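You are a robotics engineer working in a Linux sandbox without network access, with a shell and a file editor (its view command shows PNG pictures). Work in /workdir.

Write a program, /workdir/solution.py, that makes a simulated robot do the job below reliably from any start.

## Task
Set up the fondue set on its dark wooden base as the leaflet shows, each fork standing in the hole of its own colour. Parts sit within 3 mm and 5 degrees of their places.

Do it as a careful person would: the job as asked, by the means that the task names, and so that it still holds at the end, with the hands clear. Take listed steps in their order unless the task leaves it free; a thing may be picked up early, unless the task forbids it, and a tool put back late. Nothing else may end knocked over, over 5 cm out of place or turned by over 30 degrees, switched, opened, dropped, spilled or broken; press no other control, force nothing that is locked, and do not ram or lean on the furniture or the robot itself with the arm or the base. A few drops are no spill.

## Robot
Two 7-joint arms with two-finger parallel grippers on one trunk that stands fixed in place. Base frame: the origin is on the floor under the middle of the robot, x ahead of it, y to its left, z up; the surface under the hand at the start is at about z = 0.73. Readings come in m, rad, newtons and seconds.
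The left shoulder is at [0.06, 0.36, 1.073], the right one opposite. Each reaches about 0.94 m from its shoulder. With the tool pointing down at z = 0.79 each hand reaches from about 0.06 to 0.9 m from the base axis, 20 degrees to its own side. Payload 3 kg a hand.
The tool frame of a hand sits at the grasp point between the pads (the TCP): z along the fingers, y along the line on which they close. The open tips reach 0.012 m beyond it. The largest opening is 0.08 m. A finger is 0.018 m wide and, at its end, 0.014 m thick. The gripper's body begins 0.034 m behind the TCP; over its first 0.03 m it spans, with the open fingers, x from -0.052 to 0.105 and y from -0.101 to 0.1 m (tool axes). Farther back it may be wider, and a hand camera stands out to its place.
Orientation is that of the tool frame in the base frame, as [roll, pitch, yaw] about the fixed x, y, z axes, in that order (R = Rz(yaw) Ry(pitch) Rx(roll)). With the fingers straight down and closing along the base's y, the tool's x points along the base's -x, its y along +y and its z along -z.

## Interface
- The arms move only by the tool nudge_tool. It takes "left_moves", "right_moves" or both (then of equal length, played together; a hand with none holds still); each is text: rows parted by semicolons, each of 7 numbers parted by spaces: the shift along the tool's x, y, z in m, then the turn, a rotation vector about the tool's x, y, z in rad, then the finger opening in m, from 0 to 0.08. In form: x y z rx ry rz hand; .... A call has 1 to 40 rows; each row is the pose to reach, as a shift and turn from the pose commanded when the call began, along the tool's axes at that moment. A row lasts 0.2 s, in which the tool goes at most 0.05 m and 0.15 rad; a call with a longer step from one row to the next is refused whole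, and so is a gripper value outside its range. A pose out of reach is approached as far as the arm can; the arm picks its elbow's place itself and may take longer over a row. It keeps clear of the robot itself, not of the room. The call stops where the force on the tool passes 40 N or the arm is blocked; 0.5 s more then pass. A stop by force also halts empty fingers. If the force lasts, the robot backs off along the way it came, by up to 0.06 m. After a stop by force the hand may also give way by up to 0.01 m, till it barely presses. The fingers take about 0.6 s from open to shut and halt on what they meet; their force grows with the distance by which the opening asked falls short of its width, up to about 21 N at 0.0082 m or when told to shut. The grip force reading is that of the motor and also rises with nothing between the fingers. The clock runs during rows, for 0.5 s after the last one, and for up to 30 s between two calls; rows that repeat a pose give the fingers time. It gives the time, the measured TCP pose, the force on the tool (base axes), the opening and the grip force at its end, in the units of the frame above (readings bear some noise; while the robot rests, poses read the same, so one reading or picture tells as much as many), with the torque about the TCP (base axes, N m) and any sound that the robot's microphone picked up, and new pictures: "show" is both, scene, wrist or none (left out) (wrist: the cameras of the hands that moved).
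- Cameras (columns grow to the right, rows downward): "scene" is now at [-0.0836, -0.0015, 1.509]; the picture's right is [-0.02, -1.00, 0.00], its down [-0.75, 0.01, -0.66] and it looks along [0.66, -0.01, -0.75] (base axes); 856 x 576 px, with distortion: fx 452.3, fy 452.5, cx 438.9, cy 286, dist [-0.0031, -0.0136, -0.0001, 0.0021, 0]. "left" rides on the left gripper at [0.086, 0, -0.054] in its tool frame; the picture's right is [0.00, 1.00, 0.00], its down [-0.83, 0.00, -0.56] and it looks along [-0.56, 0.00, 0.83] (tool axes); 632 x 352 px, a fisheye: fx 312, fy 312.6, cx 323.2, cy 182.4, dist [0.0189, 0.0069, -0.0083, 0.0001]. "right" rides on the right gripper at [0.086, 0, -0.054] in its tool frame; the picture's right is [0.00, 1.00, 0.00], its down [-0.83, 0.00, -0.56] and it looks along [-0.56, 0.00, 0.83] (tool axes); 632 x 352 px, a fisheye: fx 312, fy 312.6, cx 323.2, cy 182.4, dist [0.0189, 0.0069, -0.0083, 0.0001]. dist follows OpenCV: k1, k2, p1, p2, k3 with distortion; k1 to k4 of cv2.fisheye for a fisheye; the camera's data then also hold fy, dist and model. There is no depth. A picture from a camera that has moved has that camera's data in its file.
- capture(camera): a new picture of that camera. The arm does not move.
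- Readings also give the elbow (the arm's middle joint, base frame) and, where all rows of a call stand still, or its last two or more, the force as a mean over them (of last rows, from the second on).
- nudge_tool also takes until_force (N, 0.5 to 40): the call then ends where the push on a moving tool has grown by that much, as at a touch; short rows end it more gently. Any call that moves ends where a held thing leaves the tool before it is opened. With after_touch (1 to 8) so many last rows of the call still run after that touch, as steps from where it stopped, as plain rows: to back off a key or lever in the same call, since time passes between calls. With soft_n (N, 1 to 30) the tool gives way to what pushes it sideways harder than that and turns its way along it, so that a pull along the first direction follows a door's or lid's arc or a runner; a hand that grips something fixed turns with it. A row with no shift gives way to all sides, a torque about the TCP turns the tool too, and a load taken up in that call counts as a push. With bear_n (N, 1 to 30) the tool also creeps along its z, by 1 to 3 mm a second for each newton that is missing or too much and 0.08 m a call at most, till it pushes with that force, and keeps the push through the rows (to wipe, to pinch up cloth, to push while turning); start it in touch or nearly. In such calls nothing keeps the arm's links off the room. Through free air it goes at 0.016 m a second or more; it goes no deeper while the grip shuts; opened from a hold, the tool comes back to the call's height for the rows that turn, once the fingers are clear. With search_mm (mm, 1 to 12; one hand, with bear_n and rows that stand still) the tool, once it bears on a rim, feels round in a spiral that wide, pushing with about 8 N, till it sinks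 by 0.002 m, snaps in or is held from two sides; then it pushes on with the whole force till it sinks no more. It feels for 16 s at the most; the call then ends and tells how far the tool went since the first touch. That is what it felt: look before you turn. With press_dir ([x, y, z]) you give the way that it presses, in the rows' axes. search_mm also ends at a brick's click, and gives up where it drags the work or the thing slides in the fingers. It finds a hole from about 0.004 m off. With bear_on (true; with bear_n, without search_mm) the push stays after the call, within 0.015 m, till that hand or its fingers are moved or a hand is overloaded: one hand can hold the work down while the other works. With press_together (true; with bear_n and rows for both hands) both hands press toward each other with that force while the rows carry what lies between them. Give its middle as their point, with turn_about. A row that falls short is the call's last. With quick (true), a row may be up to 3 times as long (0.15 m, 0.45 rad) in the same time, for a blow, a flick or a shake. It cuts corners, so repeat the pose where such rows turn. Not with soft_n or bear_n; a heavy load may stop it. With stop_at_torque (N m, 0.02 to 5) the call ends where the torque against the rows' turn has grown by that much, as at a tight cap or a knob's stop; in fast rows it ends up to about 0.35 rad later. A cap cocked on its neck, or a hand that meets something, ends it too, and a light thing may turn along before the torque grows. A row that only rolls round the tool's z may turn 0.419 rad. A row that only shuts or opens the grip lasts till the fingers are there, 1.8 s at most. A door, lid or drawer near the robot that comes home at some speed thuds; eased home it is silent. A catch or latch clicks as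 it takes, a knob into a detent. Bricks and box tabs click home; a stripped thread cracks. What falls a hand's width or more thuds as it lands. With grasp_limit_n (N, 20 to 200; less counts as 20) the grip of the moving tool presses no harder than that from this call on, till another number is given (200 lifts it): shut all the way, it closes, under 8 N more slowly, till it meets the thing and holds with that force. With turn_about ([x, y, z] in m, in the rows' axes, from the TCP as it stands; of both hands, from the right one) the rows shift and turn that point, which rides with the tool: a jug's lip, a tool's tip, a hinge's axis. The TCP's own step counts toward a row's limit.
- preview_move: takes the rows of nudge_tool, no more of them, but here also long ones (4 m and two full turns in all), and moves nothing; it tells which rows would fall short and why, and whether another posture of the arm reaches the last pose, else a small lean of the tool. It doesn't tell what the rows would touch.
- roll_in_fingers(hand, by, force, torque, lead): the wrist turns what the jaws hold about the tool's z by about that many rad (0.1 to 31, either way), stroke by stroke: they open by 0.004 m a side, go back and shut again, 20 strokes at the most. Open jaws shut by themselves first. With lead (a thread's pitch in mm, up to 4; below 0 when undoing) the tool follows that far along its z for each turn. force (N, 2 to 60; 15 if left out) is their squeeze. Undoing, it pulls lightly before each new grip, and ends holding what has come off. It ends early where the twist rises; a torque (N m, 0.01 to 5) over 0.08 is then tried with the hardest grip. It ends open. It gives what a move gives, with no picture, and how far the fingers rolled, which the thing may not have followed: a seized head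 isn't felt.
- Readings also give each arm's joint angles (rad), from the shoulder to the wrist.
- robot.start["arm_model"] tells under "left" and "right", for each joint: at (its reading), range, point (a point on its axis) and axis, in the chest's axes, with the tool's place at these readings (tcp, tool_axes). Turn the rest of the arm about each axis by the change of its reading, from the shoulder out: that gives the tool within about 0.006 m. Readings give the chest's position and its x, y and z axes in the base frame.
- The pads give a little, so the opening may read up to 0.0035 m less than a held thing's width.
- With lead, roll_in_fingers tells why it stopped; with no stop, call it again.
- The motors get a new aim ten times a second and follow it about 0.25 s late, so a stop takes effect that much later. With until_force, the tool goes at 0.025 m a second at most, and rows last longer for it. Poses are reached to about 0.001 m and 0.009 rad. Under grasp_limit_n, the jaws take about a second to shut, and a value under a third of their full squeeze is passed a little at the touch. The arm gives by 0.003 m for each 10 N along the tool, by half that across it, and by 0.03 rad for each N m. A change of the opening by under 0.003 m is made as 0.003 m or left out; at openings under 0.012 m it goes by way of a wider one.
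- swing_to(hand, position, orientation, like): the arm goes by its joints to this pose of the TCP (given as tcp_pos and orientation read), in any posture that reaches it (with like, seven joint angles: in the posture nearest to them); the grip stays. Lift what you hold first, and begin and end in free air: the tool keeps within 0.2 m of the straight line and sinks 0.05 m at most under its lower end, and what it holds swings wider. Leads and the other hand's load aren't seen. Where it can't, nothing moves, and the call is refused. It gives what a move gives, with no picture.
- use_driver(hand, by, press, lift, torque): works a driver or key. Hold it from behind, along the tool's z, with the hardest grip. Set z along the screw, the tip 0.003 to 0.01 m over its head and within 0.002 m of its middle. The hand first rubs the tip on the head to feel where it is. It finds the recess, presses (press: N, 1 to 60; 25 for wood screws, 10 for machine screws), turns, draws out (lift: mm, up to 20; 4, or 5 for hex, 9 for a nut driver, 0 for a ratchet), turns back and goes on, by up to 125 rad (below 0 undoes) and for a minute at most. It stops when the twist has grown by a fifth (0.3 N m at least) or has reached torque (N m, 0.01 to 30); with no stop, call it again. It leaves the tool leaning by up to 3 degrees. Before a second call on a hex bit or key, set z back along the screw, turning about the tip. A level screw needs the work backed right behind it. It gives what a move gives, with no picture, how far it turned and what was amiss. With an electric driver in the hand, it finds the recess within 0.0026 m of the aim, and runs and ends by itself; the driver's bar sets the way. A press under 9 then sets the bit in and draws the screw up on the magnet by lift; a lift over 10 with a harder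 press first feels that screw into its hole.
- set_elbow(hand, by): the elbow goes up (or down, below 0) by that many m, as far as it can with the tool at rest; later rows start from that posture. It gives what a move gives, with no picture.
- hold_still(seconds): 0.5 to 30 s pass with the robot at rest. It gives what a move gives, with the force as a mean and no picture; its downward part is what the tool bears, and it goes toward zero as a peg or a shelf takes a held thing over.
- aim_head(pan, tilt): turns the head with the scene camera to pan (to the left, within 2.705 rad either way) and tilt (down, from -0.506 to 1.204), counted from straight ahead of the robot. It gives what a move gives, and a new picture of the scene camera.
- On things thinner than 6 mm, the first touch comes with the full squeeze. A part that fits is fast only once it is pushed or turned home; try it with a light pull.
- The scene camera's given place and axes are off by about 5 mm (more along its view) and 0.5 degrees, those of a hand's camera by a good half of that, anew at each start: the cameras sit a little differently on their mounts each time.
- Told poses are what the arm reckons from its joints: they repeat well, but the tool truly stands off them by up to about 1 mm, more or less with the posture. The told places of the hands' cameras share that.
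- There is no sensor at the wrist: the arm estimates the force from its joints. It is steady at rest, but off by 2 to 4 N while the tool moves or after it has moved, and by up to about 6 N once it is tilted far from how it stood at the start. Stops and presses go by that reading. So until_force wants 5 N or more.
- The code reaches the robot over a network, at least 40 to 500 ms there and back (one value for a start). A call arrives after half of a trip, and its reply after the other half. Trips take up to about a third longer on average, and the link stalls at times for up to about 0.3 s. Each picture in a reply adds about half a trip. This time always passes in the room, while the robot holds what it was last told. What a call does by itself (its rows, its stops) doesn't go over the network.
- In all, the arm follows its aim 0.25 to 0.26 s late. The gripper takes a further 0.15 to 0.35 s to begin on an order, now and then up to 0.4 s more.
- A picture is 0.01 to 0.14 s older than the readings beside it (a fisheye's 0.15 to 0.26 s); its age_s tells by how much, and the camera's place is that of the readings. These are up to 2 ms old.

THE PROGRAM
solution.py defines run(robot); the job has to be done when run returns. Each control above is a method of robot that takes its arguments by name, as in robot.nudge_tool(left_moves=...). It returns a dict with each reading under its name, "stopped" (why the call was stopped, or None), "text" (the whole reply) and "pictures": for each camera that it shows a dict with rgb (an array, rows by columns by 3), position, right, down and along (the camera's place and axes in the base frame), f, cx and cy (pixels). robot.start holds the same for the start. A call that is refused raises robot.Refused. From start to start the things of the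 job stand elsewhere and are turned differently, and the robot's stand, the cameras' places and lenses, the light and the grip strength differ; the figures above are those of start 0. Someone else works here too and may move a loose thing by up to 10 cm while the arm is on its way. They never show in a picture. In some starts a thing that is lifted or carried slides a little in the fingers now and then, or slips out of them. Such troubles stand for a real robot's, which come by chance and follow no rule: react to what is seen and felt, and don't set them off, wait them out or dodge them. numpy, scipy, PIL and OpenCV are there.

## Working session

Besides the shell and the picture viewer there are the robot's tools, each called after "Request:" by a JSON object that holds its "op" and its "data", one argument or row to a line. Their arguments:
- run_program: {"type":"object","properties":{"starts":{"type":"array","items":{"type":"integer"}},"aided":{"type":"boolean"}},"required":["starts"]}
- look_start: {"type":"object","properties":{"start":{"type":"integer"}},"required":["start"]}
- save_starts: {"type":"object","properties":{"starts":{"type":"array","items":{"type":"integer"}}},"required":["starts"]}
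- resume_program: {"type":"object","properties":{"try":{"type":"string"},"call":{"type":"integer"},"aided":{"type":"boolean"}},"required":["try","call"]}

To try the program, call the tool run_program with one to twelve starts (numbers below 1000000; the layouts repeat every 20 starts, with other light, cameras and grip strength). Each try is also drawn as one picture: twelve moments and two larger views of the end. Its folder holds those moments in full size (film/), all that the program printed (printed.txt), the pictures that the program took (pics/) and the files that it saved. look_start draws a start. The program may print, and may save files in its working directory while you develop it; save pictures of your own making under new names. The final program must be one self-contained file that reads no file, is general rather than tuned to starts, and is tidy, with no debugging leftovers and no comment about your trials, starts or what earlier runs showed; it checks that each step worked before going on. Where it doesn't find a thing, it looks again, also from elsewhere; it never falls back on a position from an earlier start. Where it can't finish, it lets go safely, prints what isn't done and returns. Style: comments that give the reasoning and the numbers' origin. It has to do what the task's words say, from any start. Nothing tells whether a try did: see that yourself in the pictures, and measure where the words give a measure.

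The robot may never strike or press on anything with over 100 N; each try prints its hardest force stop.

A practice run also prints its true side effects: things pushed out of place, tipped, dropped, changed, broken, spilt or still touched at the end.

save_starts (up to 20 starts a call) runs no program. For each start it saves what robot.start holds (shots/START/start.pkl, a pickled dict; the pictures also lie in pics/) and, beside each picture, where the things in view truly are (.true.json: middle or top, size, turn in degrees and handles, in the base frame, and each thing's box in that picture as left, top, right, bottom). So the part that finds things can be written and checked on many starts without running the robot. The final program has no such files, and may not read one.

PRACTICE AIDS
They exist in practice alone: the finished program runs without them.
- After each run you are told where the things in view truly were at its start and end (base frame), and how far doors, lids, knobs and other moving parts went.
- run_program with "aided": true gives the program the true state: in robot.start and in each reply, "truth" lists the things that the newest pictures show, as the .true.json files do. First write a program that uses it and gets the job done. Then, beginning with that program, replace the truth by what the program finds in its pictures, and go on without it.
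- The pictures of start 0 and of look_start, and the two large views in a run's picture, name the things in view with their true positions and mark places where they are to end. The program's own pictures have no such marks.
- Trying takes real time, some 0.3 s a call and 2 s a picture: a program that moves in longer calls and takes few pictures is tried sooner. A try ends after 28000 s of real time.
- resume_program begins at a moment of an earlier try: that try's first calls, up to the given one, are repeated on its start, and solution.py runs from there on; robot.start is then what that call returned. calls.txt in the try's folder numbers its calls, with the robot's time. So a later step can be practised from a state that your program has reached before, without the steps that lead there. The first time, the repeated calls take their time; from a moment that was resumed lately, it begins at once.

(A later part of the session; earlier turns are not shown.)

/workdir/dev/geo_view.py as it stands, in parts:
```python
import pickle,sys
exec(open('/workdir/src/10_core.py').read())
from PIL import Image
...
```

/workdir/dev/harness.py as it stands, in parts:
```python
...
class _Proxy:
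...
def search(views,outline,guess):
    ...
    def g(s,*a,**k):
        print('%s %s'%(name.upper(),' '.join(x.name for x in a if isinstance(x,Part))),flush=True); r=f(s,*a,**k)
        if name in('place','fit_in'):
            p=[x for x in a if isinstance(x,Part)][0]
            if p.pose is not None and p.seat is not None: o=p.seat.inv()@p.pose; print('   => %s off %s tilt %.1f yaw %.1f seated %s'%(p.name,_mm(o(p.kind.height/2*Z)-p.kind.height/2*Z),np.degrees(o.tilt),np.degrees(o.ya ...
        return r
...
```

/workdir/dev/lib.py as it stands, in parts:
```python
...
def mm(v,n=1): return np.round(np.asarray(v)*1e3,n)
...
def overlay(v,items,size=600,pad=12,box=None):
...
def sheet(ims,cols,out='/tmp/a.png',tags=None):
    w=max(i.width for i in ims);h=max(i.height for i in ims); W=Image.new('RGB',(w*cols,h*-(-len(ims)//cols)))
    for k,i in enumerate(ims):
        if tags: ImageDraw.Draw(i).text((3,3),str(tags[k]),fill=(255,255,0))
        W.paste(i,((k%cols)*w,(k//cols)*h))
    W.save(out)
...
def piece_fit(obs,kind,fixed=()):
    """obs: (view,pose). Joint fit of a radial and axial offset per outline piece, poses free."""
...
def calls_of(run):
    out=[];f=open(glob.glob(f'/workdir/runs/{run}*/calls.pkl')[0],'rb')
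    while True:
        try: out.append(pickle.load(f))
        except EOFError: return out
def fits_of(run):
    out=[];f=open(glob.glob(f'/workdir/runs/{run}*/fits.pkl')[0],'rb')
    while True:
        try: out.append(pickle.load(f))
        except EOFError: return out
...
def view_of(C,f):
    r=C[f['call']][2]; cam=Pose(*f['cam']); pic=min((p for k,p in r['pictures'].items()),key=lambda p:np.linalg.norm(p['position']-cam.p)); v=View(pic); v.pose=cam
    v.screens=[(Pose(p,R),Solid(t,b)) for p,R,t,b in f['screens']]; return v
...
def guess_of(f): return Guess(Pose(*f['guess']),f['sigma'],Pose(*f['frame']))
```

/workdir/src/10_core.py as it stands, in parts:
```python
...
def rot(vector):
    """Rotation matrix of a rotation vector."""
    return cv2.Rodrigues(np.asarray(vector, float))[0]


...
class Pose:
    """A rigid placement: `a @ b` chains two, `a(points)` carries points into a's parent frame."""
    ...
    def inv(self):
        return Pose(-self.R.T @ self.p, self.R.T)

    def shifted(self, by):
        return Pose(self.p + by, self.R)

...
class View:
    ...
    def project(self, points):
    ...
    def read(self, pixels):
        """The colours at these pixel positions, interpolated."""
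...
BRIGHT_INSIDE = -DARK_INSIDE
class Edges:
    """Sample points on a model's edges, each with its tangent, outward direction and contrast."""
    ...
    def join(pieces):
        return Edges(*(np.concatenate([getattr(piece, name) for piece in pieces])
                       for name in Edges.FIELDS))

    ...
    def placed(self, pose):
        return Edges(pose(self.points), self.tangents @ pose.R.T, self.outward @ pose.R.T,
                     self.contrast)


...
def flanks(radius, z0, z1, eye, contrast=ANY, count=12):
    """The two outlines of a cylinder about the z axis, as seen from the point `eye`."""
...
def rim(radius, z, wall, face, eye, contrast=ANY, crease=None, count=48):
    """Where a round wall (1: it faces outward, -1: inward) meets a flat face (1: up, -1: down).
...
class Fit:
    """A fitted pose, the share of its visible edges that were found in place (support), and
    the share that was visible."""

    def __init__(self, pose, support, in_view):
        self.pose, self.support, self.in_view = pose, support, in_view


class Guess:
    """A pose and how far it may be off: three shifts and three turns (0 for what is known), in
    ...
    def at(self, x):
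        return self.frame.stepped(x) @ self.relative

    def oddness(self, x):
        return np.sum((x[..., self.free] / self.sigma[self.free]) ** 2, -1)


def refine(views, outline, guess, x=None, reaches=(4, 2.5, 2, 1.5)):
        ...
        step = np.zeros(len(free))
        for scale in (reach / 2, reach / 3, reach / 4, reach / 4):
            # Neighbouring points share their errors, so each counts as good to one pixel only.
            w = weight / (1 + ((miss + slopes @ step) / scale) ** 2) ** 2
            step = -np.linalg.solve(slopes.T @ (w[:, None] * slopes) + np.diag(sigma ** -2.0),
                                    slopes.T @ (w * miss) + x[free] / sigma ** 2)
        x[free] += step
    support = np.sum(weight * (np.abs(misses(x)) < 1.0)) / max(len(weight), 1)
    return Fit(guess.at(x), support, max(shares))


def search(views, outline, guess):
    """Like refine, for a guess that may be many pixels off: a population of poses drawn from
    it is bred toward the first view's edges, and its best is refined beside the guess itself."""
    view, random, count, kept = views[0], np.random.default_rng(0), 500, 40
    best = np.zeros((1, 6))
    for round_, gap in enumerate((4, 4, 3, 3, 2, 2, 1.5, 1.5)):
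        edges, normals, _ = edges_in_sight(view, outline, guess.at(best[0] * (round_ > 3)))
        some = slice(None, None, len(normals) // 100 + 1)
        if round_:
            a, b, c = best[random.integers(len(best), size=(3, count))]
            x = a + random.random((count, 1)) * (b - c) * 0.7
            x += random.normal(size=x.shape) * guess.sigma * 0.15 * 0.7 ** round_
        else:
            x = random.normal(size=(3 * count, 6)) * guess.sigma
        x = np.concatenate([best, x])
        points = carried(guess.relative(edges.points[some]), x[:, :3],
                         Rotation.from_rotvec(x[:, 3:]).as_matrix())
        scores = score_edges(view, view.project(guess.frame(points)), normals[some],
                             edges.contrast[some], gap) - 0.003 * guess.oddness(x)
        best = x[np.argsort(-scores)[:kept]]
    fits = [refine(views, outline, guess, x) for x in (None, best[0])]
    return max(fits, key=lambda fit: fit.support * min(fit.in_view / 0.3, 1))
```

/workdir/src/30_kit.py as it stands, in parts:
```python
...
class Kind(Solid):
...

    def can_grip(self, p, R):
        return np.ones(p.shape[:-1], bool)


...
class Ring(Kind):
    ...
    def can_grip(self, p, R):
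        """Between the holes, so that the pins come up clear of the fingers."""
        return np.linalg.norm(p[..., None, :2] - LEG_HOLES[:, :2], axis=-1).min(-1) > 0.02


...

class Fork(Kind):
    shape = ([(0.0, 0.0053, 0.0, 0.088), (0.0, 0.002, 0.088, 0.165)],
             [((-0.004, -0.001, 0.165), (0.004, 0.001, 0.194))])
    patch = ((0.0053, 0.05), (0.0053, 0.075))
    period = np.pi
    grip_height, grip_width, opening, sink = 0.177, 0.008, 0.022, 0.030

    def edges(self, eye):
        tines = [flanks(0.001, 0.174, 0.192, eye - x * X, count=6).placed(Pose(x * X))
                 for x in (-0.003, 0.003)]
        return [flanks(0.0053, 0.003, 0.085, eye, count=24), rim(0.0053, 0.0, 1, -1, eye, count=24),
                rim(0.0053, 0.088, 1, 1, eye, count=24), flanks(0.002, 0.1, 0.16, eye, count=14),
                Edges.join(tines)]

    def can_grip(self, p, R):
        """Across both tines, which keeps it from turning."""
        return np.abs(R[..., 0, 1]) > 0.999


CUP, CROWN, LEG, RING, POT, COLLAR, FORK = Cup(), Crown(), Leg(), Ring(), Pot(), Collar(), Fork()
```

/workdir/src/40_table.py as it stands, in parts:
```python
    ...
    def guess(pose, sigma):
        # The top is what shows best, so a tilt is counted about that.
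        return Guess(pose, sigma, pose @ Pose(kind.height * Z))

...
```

View /tmp/a.png

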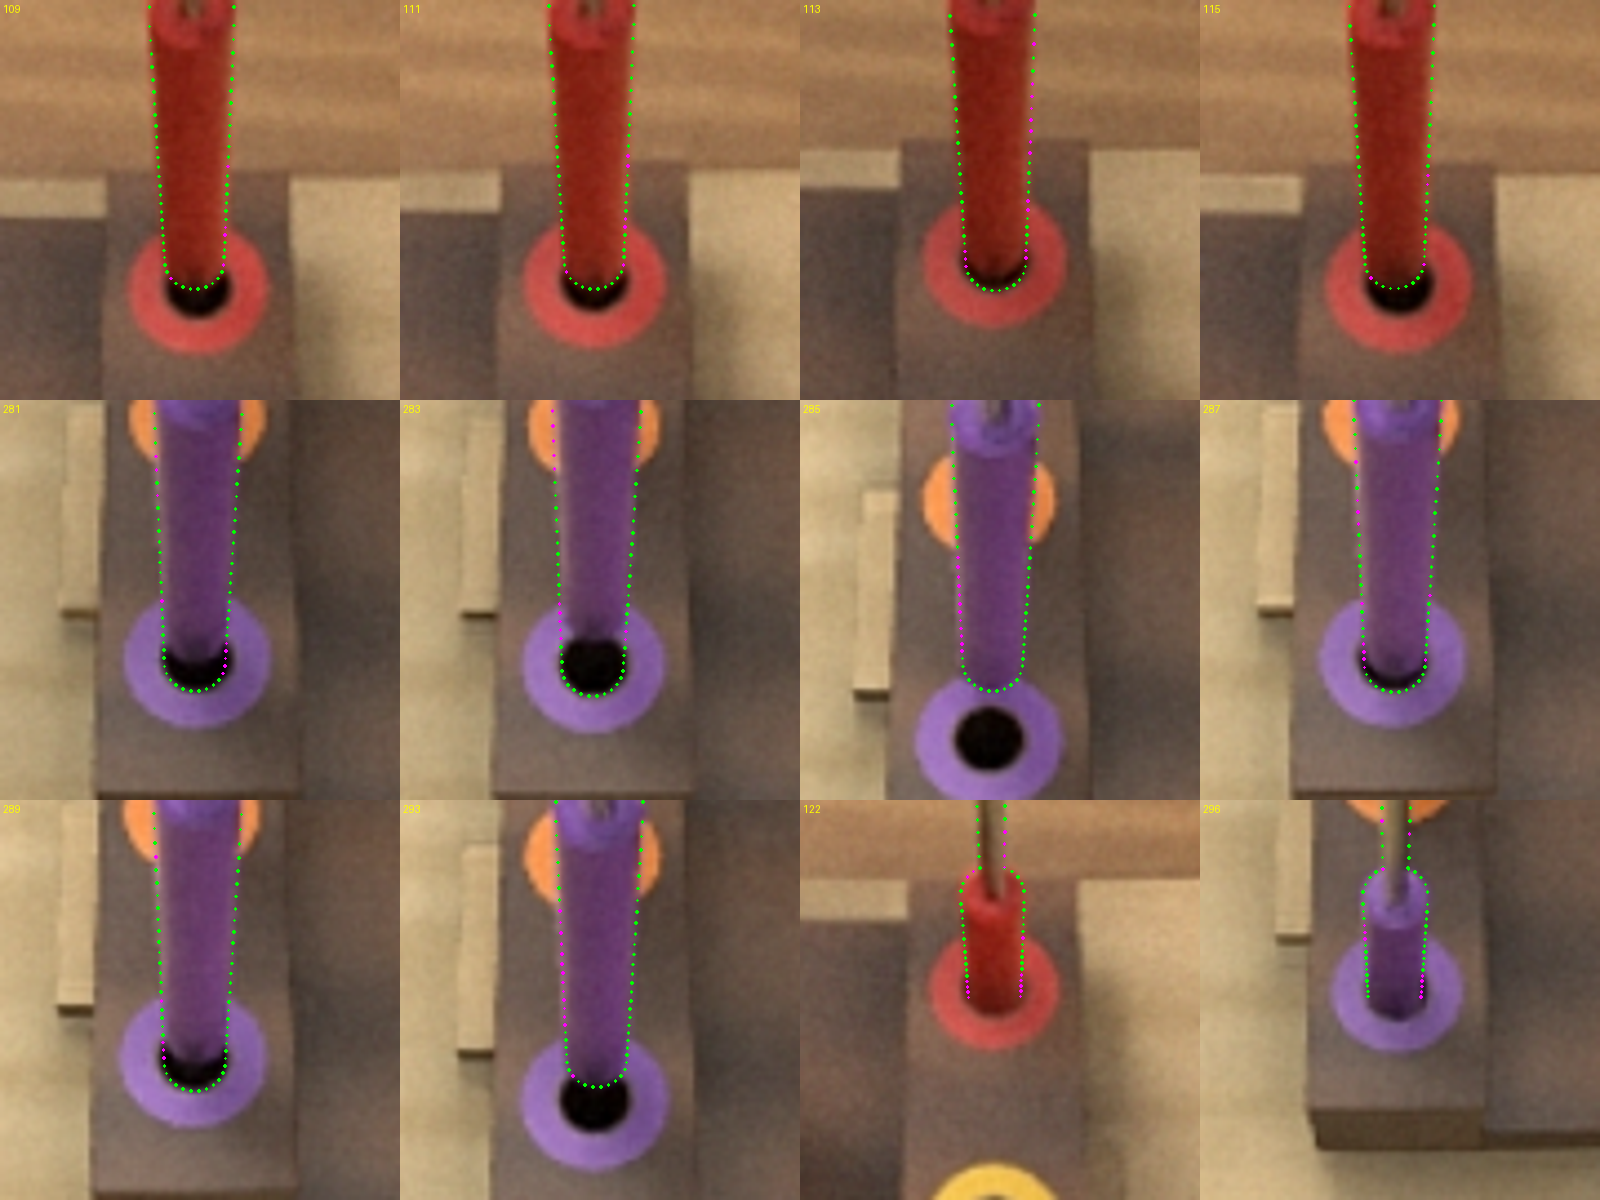

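```bash
cd /workdir && python - <<'EOF'
exec(open('/workdir/dev/lib.py').read())
C=calls_of('010_start0'); F=fits_of('010_start0'); ims=[];tags=[]
for i in (109,285,108,122):
    f=F[i]; v=view_of(C,f); P=Pose(*f['pose'])
    c=v.project(P([0,0,.168])); box=[int(c[0]-70),int(c[1]-70),int(c[0]+70),int(c[1]+70)]
    im=overlay(v,[(FORK.outline,P)],size=700,box=box).rotate(180); D=ImageDraw.Draw(im)
    for z in np.arange(155,196,5):
        u=(v.project(P([.008,0,z/1e3]))+.5-box[:2])*5; D.ellipse((*(u-2),*(u+2)),fill='cyan')
    ims.append(im.rotate(180)); tags.append(i)
sheet(ims,2,tags=tags)
EOF
```

```text
(no output)
```

View /tmp/a.png

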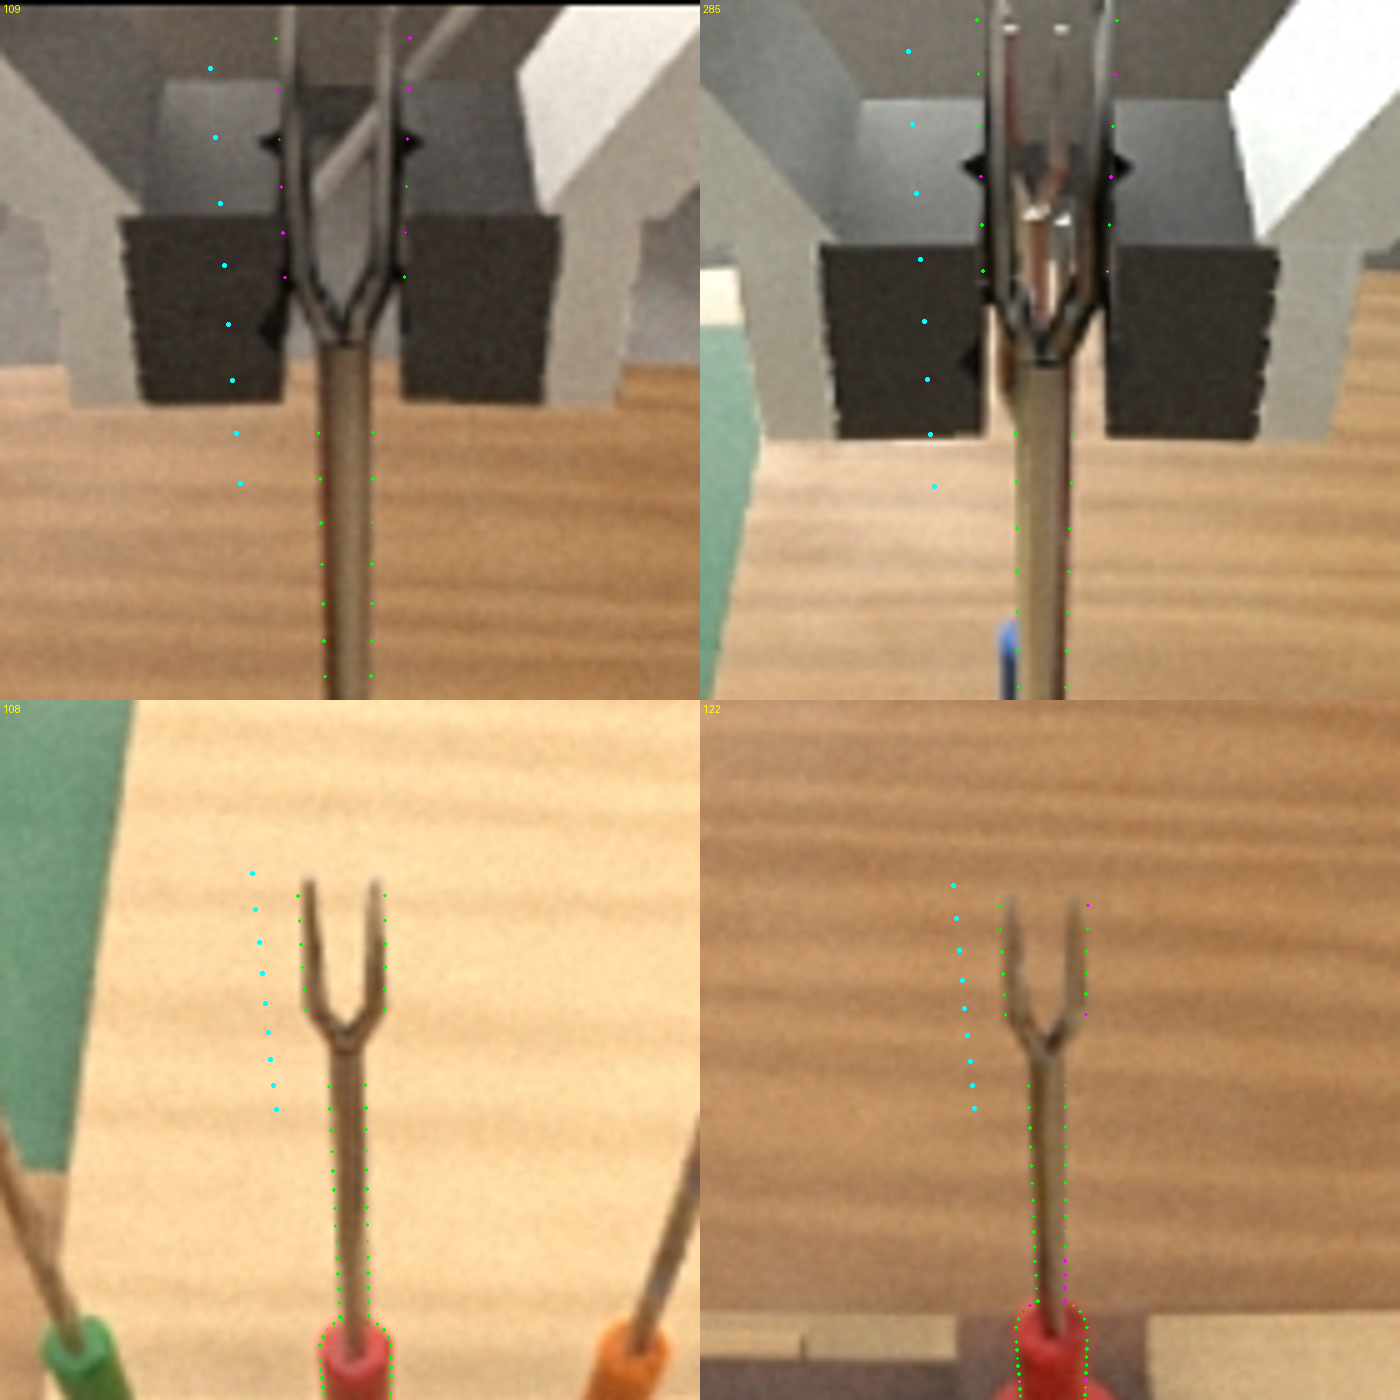

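```bash
cd /workdir && python - <<'EOF'
p='/workdir/src/30_kit.py'; s=open(p).read()
a=s.index('class Fork(Kind)'); b=s.index('    def can_grip(self, p, R):\n        """Across both')
s=s[:a]+'''class Fork(Kind):
    shape = ([(0.0, 0.0053, 0.0, 0.088), (0.0, 0.002, 0.088, 0.165)],
             [((-0.004, -0.0004, 0.165), (0.004, 0.0004, 0.194))])
    patch = ((0.0053, 0.05), (0.0053, 0.075))
    period = np.pi
    grip_height, grip_width, opening, sink = 0.177, 0.008, 0.022, 0.035
    # The head is a Y of 2 mm wire: two short branches, then the tines.
    WIRES = [(Pose((x * side, 0, z), rot(slant * side * Y)), z0, z1) for side in (-1, 1)
             for x, z, slant, z0, z1 in ((0, 0.166, 0.4, 0.003, 0.007), (0.0031, 0.174, 0, 0.002, 0.012))]

    def edges(self, eye):
        head = [flanks(0.001, z0, z1, pose.inv()(eye), count=5).placed(pose)
                for pose, z0, z1 in self.WIRES]
        # The handle's end is seen only over a hole, whose own rim has the opposite contrast.
        return [flanks(0.0053, 0.003, 0.085, eye, count=24),
                rim(0.0053, 0.0, 1, -1, eye, BRIGHT_INSIDE, count=24),
                rim(0.0053, 0.088, 1, 1, eye, count=24), flanks(0.002, 0.1, 0.16, eye, count=14),
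                Edges.join(head)]

'''+s[b:]
open(p,'w').write(s)
EOF
cat > dev/t_fork.py <<'EOF'
exec(open('/workdir/dev/lib.py').read())
C=calls_of('010_start0'); F=fits_of('010_start0'); obs=[]; n=0
for i,f in enumerate(F):
    if f['name']!='fork' or i<100: continue
    v=view_of(C,f); g=guess_of(f); held=abs(f['sigma'][2]-.0015)<1e-6
    T=[t for t in C[f['call']][2]['truth'] if t['name']=='fondue fork']
    if not held:
        p=g.at(np.zeros(6))
        if abs(p.p[2]-.754)<.002: g=Guess(p.shifted(-.005*Z),f['sigma'])
    elif len(sys.argv)>1: g.sigma[:]=eval(sys.argv[1])
    fit=search([v],FORK.outline,g); c=fit.pose(.097*Z); t=min(T,key=lambda t:np.linalg.norm(c-t['centre']))
    print(i,'held' if held else 'free','%.2f'%fit.support,'in tool',mm(g.frame.inv()(fit.pose.p)) if held else '','err',mm(c-t['centre']),'tilt %.1f/%.0f'%(np.degrees(fit.pose.tilt),t['tilt']))
    if not held or n%3==0: obs.append((v,fit.pose))
    n+=1
piece_fit(obs,FORK,fixed=(3,))
EOF
python dev/t_fork.py
```

```text
108 free 0.98 in tool  err [ 0.3 -0.4 -0.1] tilt 0.2/0
109 held 0.86 in tool [  0.8  -0.2 177.4] err [-0.7 -0.5  0.6] tilt 0.3/0
111 held 0.87 in tool [  0.9  -0.2 177.4] err [-0.8 -0.6  0.4] tilt 0.2/0
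113 held 0.87 in tool [  0.4  -0.3 177.4] err [-0.8 -0.5 -0.2] tilt 0.4/0
115 held 0.87 in tool [  0.7  -0.2 177.4] err [-0.7 -0.8 -0. ] tilt 1.3/1
117 held 0.83 in tool [ -0.   -0.2 177.6] err [-0.1 -1.1 -0.1] tilt 0.4/0
119 held 0.87 in tool [  0.6  -0.2 177.4] err [-0.1 -1.   0.1] tilt 0.2/0
122 free 0.84 in tool  err [ 0.3 -0.6 -0.1] tilt 0.2/0
123 free 0.80 in tool  err [-0.2 -0.5 -0.2] tilt 0.1/0
124 held 0.82 in tool [ -1.   -0.5 178.1] err [-3.7 -0.5  3.8] tilt 0.7/1
126 held 0.84 in tool [ -1.1  -0.4 178.2] err [-3.4 -1.4  3.8] tilt 0.3/1
128 held 0.86 in tool [ -1.6  -0.5 178.2] err [-3.  -0.9  3.8] tilt 0.4/1
130 held 0.86 in tool [ -1.   -0.5 178.2] err [-3.4 -0.8  3.8] tilt 0.2/1
132 held 0.84 in tool [ -1.8  -0.4 178.2] err [-2.4 -0.8  3.8] tilt 0.4/1
134 held 0.86 in tool [ -0.5  -0.6 178.2] err [-2.7 -0.7  3.7] tilt 0.2/1
136 held 0.86 in tool [ -1.6  -0.5 178.3] err [-3.3 -0.5  3.6] tilt 0.2/1
138 held 0.84 in tool [ -1.5  -0.5 178.3] err [-3.2 -0.3  3.3] tilt 0.2/1
140 held 0.83 in tool [ -2.1  -0.4 178.3] err [-2.8 -0.6  3.2] tilt 0.4/1
142 held 0.87 in tool [ -1.4  -0.4 178.3] err [-2.8 -0.6  3.6] tilt 0.1/1
144 held 0.84 in tool [ -1.9  -0.4 178.3] err [-2.4 -1.4  3.8] tilt 0.3/1
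146 held 0.84 in tool [ -2.2  -0.3 178.4] err [-2.6 -1.2  3.5] tilt 0.4/1
148 held 0.89 in tool [  1.5  -0.5 178.4] err [-2.5 -1.   3.2] tilt 0.8/2
150 held 0.85 in tool [  1.5  -0.4 178.5] err [-2.9 -0.6  3.1] tilt 0.2/1
152 held 0.83 in tool [  1.2  -0.5 178.4] err [-2.6 -0.7  3. ] tilt 0.3/1
154 held 0.88 in tool [  0.9  -0.5 178.5] err [-2.9 -0.3  3.3] tilt 0.4/1
157 free 0.92 in tool  err [ 0.7 -1.2 -0.1] tilt 0.3/0
158 free 0.91 in tool  err [ 0.3 -1.  -0.2] tilt 0.1/0
159 held 0.79 in tool [ -0.8  -0.5 178.5] err [-2.9 -1.2  3.1] tilt 1.2/0
161 held 0.75 in tool [ -0.7  -0.5 178.3] err [-3.1 -1.3  3.9] tilt 3.3/2
163 held 0.86 in tool [ -1.1  -0.4 178.3] err [-2.9 -1.1  4.2] tilt 0.9/0
165 held 0.83 in tool [ -0.5  -0.6 178. ] err [-3.1 -0.6  4. ] tilt 0.6/0
167 held 0.77 in tool [ -1.7  -0.4 178.2] err [-2.4 -0.5  3.4] tilt 1.0/1
169 held 0.81 in tool [ -0.1  -0.5 178.4] err [-2.5 -0.6  3.5] tilt 0.7/1
171 held 0.79 in tool [ -0.6  -0.5 178.5] err [-3.2 -0.8  3.3] tilt 0.9/1
173 held 0.83 in tool [ -0.6  -0.4 178.5] err [-3.4 -0.1  3.9] tilt 0.4/2
175 held 0.77 in tool [ -1.3  -0.3 178.6] err [-2.  -0.5  3.8] tilt 0.3/2
177 held 0.85 in tool [ -0.8  -0.4 178.5] err [-2.7 -0.7  3.6] tilt 0.9/1
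179 held 0.83 in tool [ -1.   -0.4 178.5] err [-2.7 -0.9  3.5] tilt 1.0/1
181 held 0.85 in tool [ -0.7  -0.4 178.4] err [-2.6 -1.   3.5] tilt 0.9/1
183 held 0.81 in tool [ -0.6  -0.4 178.6] err [-3.3 -0.9  3.5] tilt 0.9/0
185 held 0.76 in tool [ -0.2  -0.5 178.6] err [-3.1 -1.1  3.3] tilt 0.3/1
187 held 0.83 in tool [ -1.2  -0.3 178.8] err [-2.6 -0.3  3.5] tilt 0.3/1
189 held 0.82 in tool [ -1.8  -0.4 178.7] err [-2.3 -0.7  3.8] tilt 0.5/1
191 held 0.87 in tool [ -0.9  -0.4 178.7] err [-2.8 -0.5  3.1] tilt 0.3/1
193 held 0.83 in tool [ -1.3  -0.4 178.7] err [-2.6 -0.3  3.3] tilt 0.3/1
196 free 0.78 in tool  err [-0.3 -0.8  0.3] tilt 0.3/0
197 free 0.91 in tool  err [ 0.3 -0.3  0.2] tilt 0.2/0
198 held 0.86 in tool [  1.2  -0.2 176.6] err [-1.3 -1.   0.9] tilt 0.3/0
200 held 0.90 in tool [  1.1  -0.3 176.6] err [-1.2 -0.9  0.7] tilt 0.5/0
202 held 0.85 in tool [  0.5  -0.1 176.7] err [-0.7 -1.   1.2] tilt 0.7/0
204 held 0.88 in tool [  1.3  -0.3 176.4] err [-0.6 -1.1  0.7] tilt 0.4/0
206 held 0.87 in tool [  0.9  -0.1 176.7] err [-0.8 -1.2  0.5] tilt 0.5/0
208 held 0.88 in tool [  1.1  -0.2 176.5] err [-1.  -1.1  1.1] tilt 0.4/0
211 free 0.87 in tool  err [ 0.8 -1.1 -0.1] tilt 0.5/0
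212 free 0.92 in tool  err [ 1.1  0.4 -0.4] tilt 0.1/0
213 held 0.78 in tool [-87.6  -0.1 153.3] err [0.3 0.3 0.6] tilt 0.4/0
215 held 0.75 in tool [-88.1  -0.1 153.2] err [ 0.3 -0.4 -0.4] tilt 0.6/0
217 held 0.74 in tool [-88.1  -0.3 152.9] err [-1.1  0.1  0.4] tilt 0.4/0
219 held 0.75 in tool [-88.7  -0.4 152.8] err [-0.7  0.  -0.2] tilt 0.8/0
221 held 0.78 in tool [-87.7  -0.1 153.2] err [ 0.1 -0.4  0.1] tilt 0.5/0
223 held 0.75 in tool [-88.3  -0.3 153. ] err [-0.2 -0.1  0.2] tilt 0.7/0
226 free 0.61 in tool  err [ 0.3 -0.1  0.7] tilt 0.2/0
227 free 1.00 in tool  err [ 0.  -0.1  0.5] tilt 0.2/0
228 free 1.00 in tool  err [0.7 0.  0.4] tilt 0.2/0
229 held 0.85 in tool [ -2.   -0.8 176.8] err [ 1.1 -0.2  0.5] tilt 0.4/0
231 held 0.87 in tool [ -2.   -0.5 176.8] err [ 1.6 -0.1  0.6] tilt 0.4/1
233 held 0.84 in tool [ -2.2  -0.4 176.8] err [0.9 0.1 0.5] tilt 0.5/1
235 held 0.88 in tool [ -1.7  -0.3 176.8] err [1.1 0.6 0.4] tilt 1.1/1
237 held 0.89 in tool [ -2.   -0.3 176.8] err [0.7 0.2 0.9] tilt 0.2/0
239 held 0.86 in tool [ -1.6  -0.2 176.7] err [1.1 0.5 0.6] tilt 1.1/1
242 free 0.80 in tool  err [ 1.3 -0.6  0.8] tilt 0.2/0
243 free 0.99 in tool  err [ 0.8 -0.   0.7] tilt 0.2/0
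244 held 0.79 in tool [ -0.5  -0.1 177.6] err [0.7 0.1 0.5] tilt 0.3/0
246 held 0.81 in tool [ -0.4  -0.3 177.6] err [ 0.5 -0.4  1.4] tilt 1.8/2
248 held 0.88 in tool [ -0.6  -0.3 177.7] err [1.2 0.1 0.9] tilt 0.3/0
250 held 0.89 in tool [ -0.6  -0.4 177.8] err [ 0.7 -0.2  0.7] tilt 0.2/0
252 held 0.87 in tool [ -0.7  -0.3 177.7] err [ 0.7 -0.1  0.2] tilt 0.3/0
254 held 0.85 in tool [ -0.5  -0.4 177.8] err [ 0.3 -0.4  0.9] tilt 0.2/0
257 free 0.81 in tool  err [1.3 0.3 0.6] tilt 0.4/0
258 free 0.98 in tool  err [1.1 0.  0.5] tilt 0.1/0
259 held 0.82 in tool [  0.1  -0.4 176.3] err [1.  0.4 1. ] tilt 0.1/0
261 held 0.73 in tool [  0.6  -0.6 176.6] err [ 0.5 -0.8  1.1] tilt 2.3/2
263 held 0.82 in tool [ -0.5  -0.5 176.5] err [ 0.5 -0.3  0.9] tilt 0.5/0
265 held 0.81 in tool [  0.2  -0.5 176.4] err [1.1 0.  0.9] tilt 0.2/0
267 held 0.80 in tool [  0.1  -0.4 176.4] err [ 0.3 -0.2  0.8] tilt 1.9/2
269 held 0.83 in tool [ -0.4  -0.3 176.5] err [1.  0.1 0.3] tilt 0.2/0
271 held 0.82 in tool [  0.6  -0.1 176.2] err [ 0.2 -0.4  0.6] tilt 0.2/0
273 held 0.80 in tool [  0.6  -0.2 176.2] err [ 0.7 -0.3  0.5] tilt 0.2/0
275 held 0.85 in tool [  0.6  -0.4 176.3] err [ 0.6 -0.2  1. ] tilt 1.1/1
277 held 0.83 in tool [  0.6  -0.4 176.2] err [ 0.8 -0.1  0.7] tilt 1.1/1
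279 held 0.85 in tool [  0.3  -0.5 176.4] err [ 0.4 -0.6  0.7] tilt 1.2/1
281 held 0.85 in tool [  0.5  -0.4 176.3] err [ 0.3 -0.8  1.2] tilt 1.2/1
283 held 0.79 in tool [  5.1  -0.  176.1] err [-1.5 -0.2  1.7] tilt 0.4/1
285 held 0.80 in tool [  3.9  -0.3 175.1] err [ 0.2 -0.2  1.9] tilt 2.1/4
287 held 0.76 in tool [ 10.6   0.1 174.4] err [-3.2 -0.2  2.3] tilt 3.3/0
289 held 0.77 in tool [ 12.7   0.3 175.6] err [-5.1  0.1  1.5] tilt 3.5/0
291 held 0.81 in tool [  0.9  -0.4 176.2] err [ 0.6 -0.   0.8] tilt 1.7/1
293 held 0.82 in tool [  0.9  -0.5 176.2] err [ 0.7 -0.   1.6] tilt 1.6/1
296 free 0.80 in tool  err [ 1.1 -0.5  1. ] tilt 0.3/0
   piece 0 out -0.10 z -0.00 n 1868 sup 0.85 mad 0.33
   piece 1 out -0.45 z -0.00 n 334 sup 0.71 mad 0.21
   piece 2 out -0.02 z +0.26 n 453 sup 0.95 mad 0.20
   piece 3 out -0.03 z -0.00 n 1260 sup 0.87 mad 0.23
   piece 4 out -0.15 z -0.17 n 900 sup 0.80 mad 0.36
```

```bash
cd /workdir && python - <<'EOF'
p='/workdir/src/30_kit.py'; s=open(p).read()
s=s.replace('''        return [flanks(0.0053, 0.003, 0.085, eye, count=24),
                rim(0.0053, 0.0, 1, -1, eye, BRIGHT_INSIDE, count=24),
                rim(0.0053, 0.088, 1, 1, eye, count=24), flanks(0.002, 0.1, 0.16, eye, count=14),
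                Edges.join(head)]''','''        return [flanks(0.0052, 0.003, 0.085, eye, count=20),
                rim(0.0049, 0.0, 1, -1, eye, BRIGHT_INSIDE, count=32),
                rim(0.0053, 0.088, 1, 1, eye, crease=BRIGHT_INSIDE, count=40),
                flanks(0.002, 0.1, 0.16, eye, count=12), Edges.join(head)]''')
s=s.replace("flanks(0.001, z0, z1, pose.inv()(eye), count=5)","flanks(0.0009, z0, z1, pose.inv()(eye), count=4)")
s=s.replace("shape = ([(0.0, 0.0053, 0.0, 0.088), (0.0, 0.002, 0.088, 0.165)],","shape = ([(0.0, 0.0052, 0.0, 0.088), (0.0, 0.002, 0.088, 0.165)],")
open(p,'w').write(s)
p='/workdir/src/10_core.py'; s=open(p).read()
s=s.replace('''    """A fitted pose, the share of its visible edges that were found in place (support), and
    the share that was visible."""

    def __init__(self, pose, support, in_view):
        self.pose, self.support, self.in_view = pose, support, in_view
''','''    """A fitted pose, the share of its visible edges that were found in place (support), the
    share that was visible, and a merit that also counts against straying from the guess."""

    def __init__(self, pose, support, in_view, oddness):
        self.pose, self.support, self.in_view = pose, support, in_view
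        self.merit = support * min(in_view / 0.3, 1) - 0.004 * oddness
''')
s=s.replace("return Fit(guess.at(x), support, max(shares))","return Fit(guess.at(x), support, max(shares), guess.oddness(x))")
s=s.replace("key=lambda fit: fit.support * min(fit.in_view / 0.3, 1))","key=lambda fit: fit.merit)")
open(p,'w').write(s)
EOF
python dev/t_fork.py | awk '$1<126 || $1>190'
```

```text
108 free 0.85 in tool  err [ 0.5 -0.4 -0. ] tilt 0.3/0
109 held 0.82 in tool [  1.2  -0.2 177.4] err [-0.8 -0.5  0.6] tilt 0.0/0
111 held 0.83 in tool [  1.3  -0.1 177.3] err [-0.9 -0.6  0.4] tilt 0.1/0
113 held 0.83 in tool [  0.8  -0.2 177.5] err [-0.9 -0.5 -0.3] tilt 0.2/0
115 held 0.84 in tool [  1.1  -0.2 177.4] err [-0.7 -0.8 -0.1] tilt 1.1/1
117 held 0.78 in tool [  0.4  -0.1 177.6] err [-0.3 -1.  -0.1] tilt 0.3/0
119 held 0.82 in tool [  1.1  -0.2 177.3] err [-0.2 -0.9  0.2] tilt 0.1/0
122 free 0.73 in tool  err [ 0.8 -0.6 -0.1] tilt 0.2/0
123 free 0.76 in tool  err [-0.1 -0.5 -0.2] tilt 0.2/0
124 held 0.81 in tool [ -0.6  -0.4 178.2] err [-3.6 -0.5  3.8] tilt 0.4/1
191 held 0.82 in tool [ -0.6  -0.3 179. ] err [-2.8 -0.4  2.8] tilt 0.2/1
193 held 0.80 in tool [ -1.   -0.2 178.9] err [-2.7 -0.3  3. ] tilt 0.2/1
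196 free 0.75 in tool  err [-0.5 -0.8  0.3] tilt 0.3/0
197 free 0.79 in tool  err [ 0.1 -0.3  0.2] tilt 0.2/0
198 held 0.81 in tool [  1.7  -0.  176.7] err [-1.9 -1.   0.8] tilt 0.3/0
200 held 0.90 in tool [  1.7  -0.3 176.5] err [-1.7 -0.9  0.7] tilt 0.4/0
202 held 0.82 in tool [  0.9  -0.  176.8] err [-1.2 -0.9  1.1] tilt 0.7/0
204 held 0.84 in tool [  1.8  -0.2 176.4] err [-1.1 -1.1  0.7] tilt 0.4/0
206 held 0.82 in tool [  1.4  -0.2 176.6] err [-1.3 -1.2  0.5] tilt 0.5/0
208 held 0.86 in tool [  1.7  -0.1 176.5] err [-1.5 -1.1  1.1] tilt 0.4/0
211 free 0.86 in tool  err [ 0.1 -1.1 -0.1] tilt 0.2/0
212 free 0.76 in tool  err [ 1.   0.4 -0.4] tilt 0.1/0
213 held 0.73 in tool [-87.1  -0.2 153.3] err [0.6 0.4 0.8] tilt 0.3/0
215 held 0.73 in tool [-87.5  -0.1 153.1] err [ 0.6 -0.4 -0.1] tilt 0.5/0
217 held 0.65 in tool [-87.7  -0.2 153.1] err [-0.6  0.1  0.4] tilt 0.4/0
219 held 0.72 in tool [-88.2  -0.3 152.8] err [-0.4 -0.   0. ] tilt 0.7/0
221 held 0.72 in tool [-87.3  -0.3 153.3] err [ 0.4 -0.3  0.2] tilt 0.4/0
223 held 0.71 in tool [-88.   -0.2 153. ] err [ 0.  -0.1  0.3] tilt 0.7/0
226 free 0.60 in tool  err [ 1.1 -0.1  0.7] tilt 0.4/0
227 free 0.86 in tool  err [-0.1 -0.1  0.5] tilt 0.2/0
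228 free 0.79 in tool  err [0.6 0.  0.4] tilt 0.1/0
229 held 0.78 in tool [ -1.5  -0.8 176.7] err [ 0.6 -0.2  0.6] tilt 0.4/0
231 held 0.80 in tool [ -1.6  -0.6 176.8] err [ 1.  -0.1  0.6] tilt 0.4/1
233 held 0.80 in tool [ -1.6  -0.4 176.8] err [0.2 0.1 0.5] tilt 0.4/1
235 held 0.80 in tool [ -1.3  -0.4 176.8] err [0.8 0.6 0.5] tilt 1.0/1
237 held 0.77 in tool [ -1.5  -0.3 176.8] err [0.2 0.2 0.9] tilt 0.2/0
239 held 0.79 in tool [ -1.3  -0.3 176.8] err [0.9 0.4 0.4] tilt 1.0/1
242 free 0.78 in tool  err [ 1.2 -0.5  0.8] tilt 0.2/0
243 free 0.85 in tool  err [ 1.3 -0.   0.7] tilt 0.3/0
244 held 0.78 in tool [  0.1   0.1 177.5] err [0.1 0.2 0.6] tilt 0.3/0
246 held 0.74 in tool [  0.3  -0.7 177.1] err [ 0.3 -0.3  1.9] tilt 1.6/2
248 held 0.79 in tool [ -0.1  -0.3 177.6] err [0.9 0.1 1. ] tilt 0.2/0
250 held 0.75 in tool [  0.1  -0.4 177.4] err [ 0.5 -0.2  1.1] tilt 0.1/0
252 held 0.81 in tool [ -0.3  -0.2 177.7] err [ 0.4 -0.1  0.2] tilt 0.3/0
254 held 0.79 in tool [  0.   -0.3 177.6] err [-0.1 -0.4  1.1] tilt 0.1/0
257 free 0.85 in tool  err [1.7 0.5 0.5] tilt 0.4/0
258 free 0.83 in tool  err [1.1 0.  0.5] tilt 0.0/0
259 held 0.74 in tool [  0.4  -0.5 176.4] err [0.9 0.4 0.9] tilt 0.1/0
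261 held 0.69 in tool [  1.2  -0.6 176.5] err [ 0.  -0.8  1.2] tilt 2.2/2
263 held 0.77 in tool [ -0.1  -0.3 176.7] err [-0.1 -0.1  0.8] tilt 0.6/0
265 held 0.79 in tool [  0.5  -0.5 176.5] err [0.8 0.  0.8] tilt 0.1/0
267 held 0.75 in tool [  0.5  -0.5 176.4] err [-0.  -0.2  0.7] tilt 1.9/2
269 held 0.76 in tool [ -0.   -0.2 176.7] err [0.4 0.2 0.1] tilt 0.3/0
271 held 0.72 in tool [  0.9  -0.2 176.3] err [ 0.2 -0.4  0.5] tilt 0.3/0
273 held 0.72 in tool [  1.   -0.2 176.3] err [ 0.5 -0.2  0.4] tilt 0.3/0
275 held 0.75 in tool [  0.8  -0.4 176.4] err [ 0.5 -0.2  0.9] tilt 1.1/1
277 held 0.73 in tool [  1.   -0.4 176.4] err [ 0.7 -0.1  0.6] tilt 1.0/1
279 held 0.79 in tool [  0.7  -0.5 176.5] err [ 0.  -0.6  0.6] tilt 1.2/1
281 held 0.76 in tool [  0.8  -0.5 176.4] err [ 0.2 -0.8  1.1] tilt 1.0/1
283 held 0.69 in tool [  1.9  -0.6 175.2] err [ 0.5 -0.3  2.6] tilt 0.4/1
285 held 0.70 in tool [  4.9  -0.4 175.1] err [-0.4 -0.2  1.8] tilt 1.9/4
287 held 0.73 in tool [  0.9  -0.2 176.4] err [ 0.2 -0.3  0.5] tilt 0.4/0
289 held 0.72 in tool [  1.1  -0.4 176.3] err [ 0.3 -0.2  1. ] tilt 0.2/0
291 held 0.75 in tool [  1.2  -0.4 176.3] err [ 0.6 -0.   0.7] tilt 1.5/1
293 held 0.72 in tool [  1.4  -0.4 176. ] err [0.6 0.  1.7] tilt 1.4/1
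296 free 0.79 in tool  err [ 0.9 -0.5  1. ] tilt 0.3/0
   piece 0 out +0.00 z -0.00 n 1542 sup 0.86 mad 0.33
   piece 1 out -0.16 z -0.00 n 446 sup 0.77 mad 0.18
   piece 2 out -0.02 z +0.18 n 1620 sup 0.67 mad 0.43
   piece 3 out -0.03 z +0.00 n 1080 sup 0.87 mad 0.22
   piece 4 out -0.10 z -0.48 n 720 sup 0.77 mad 0.36
```

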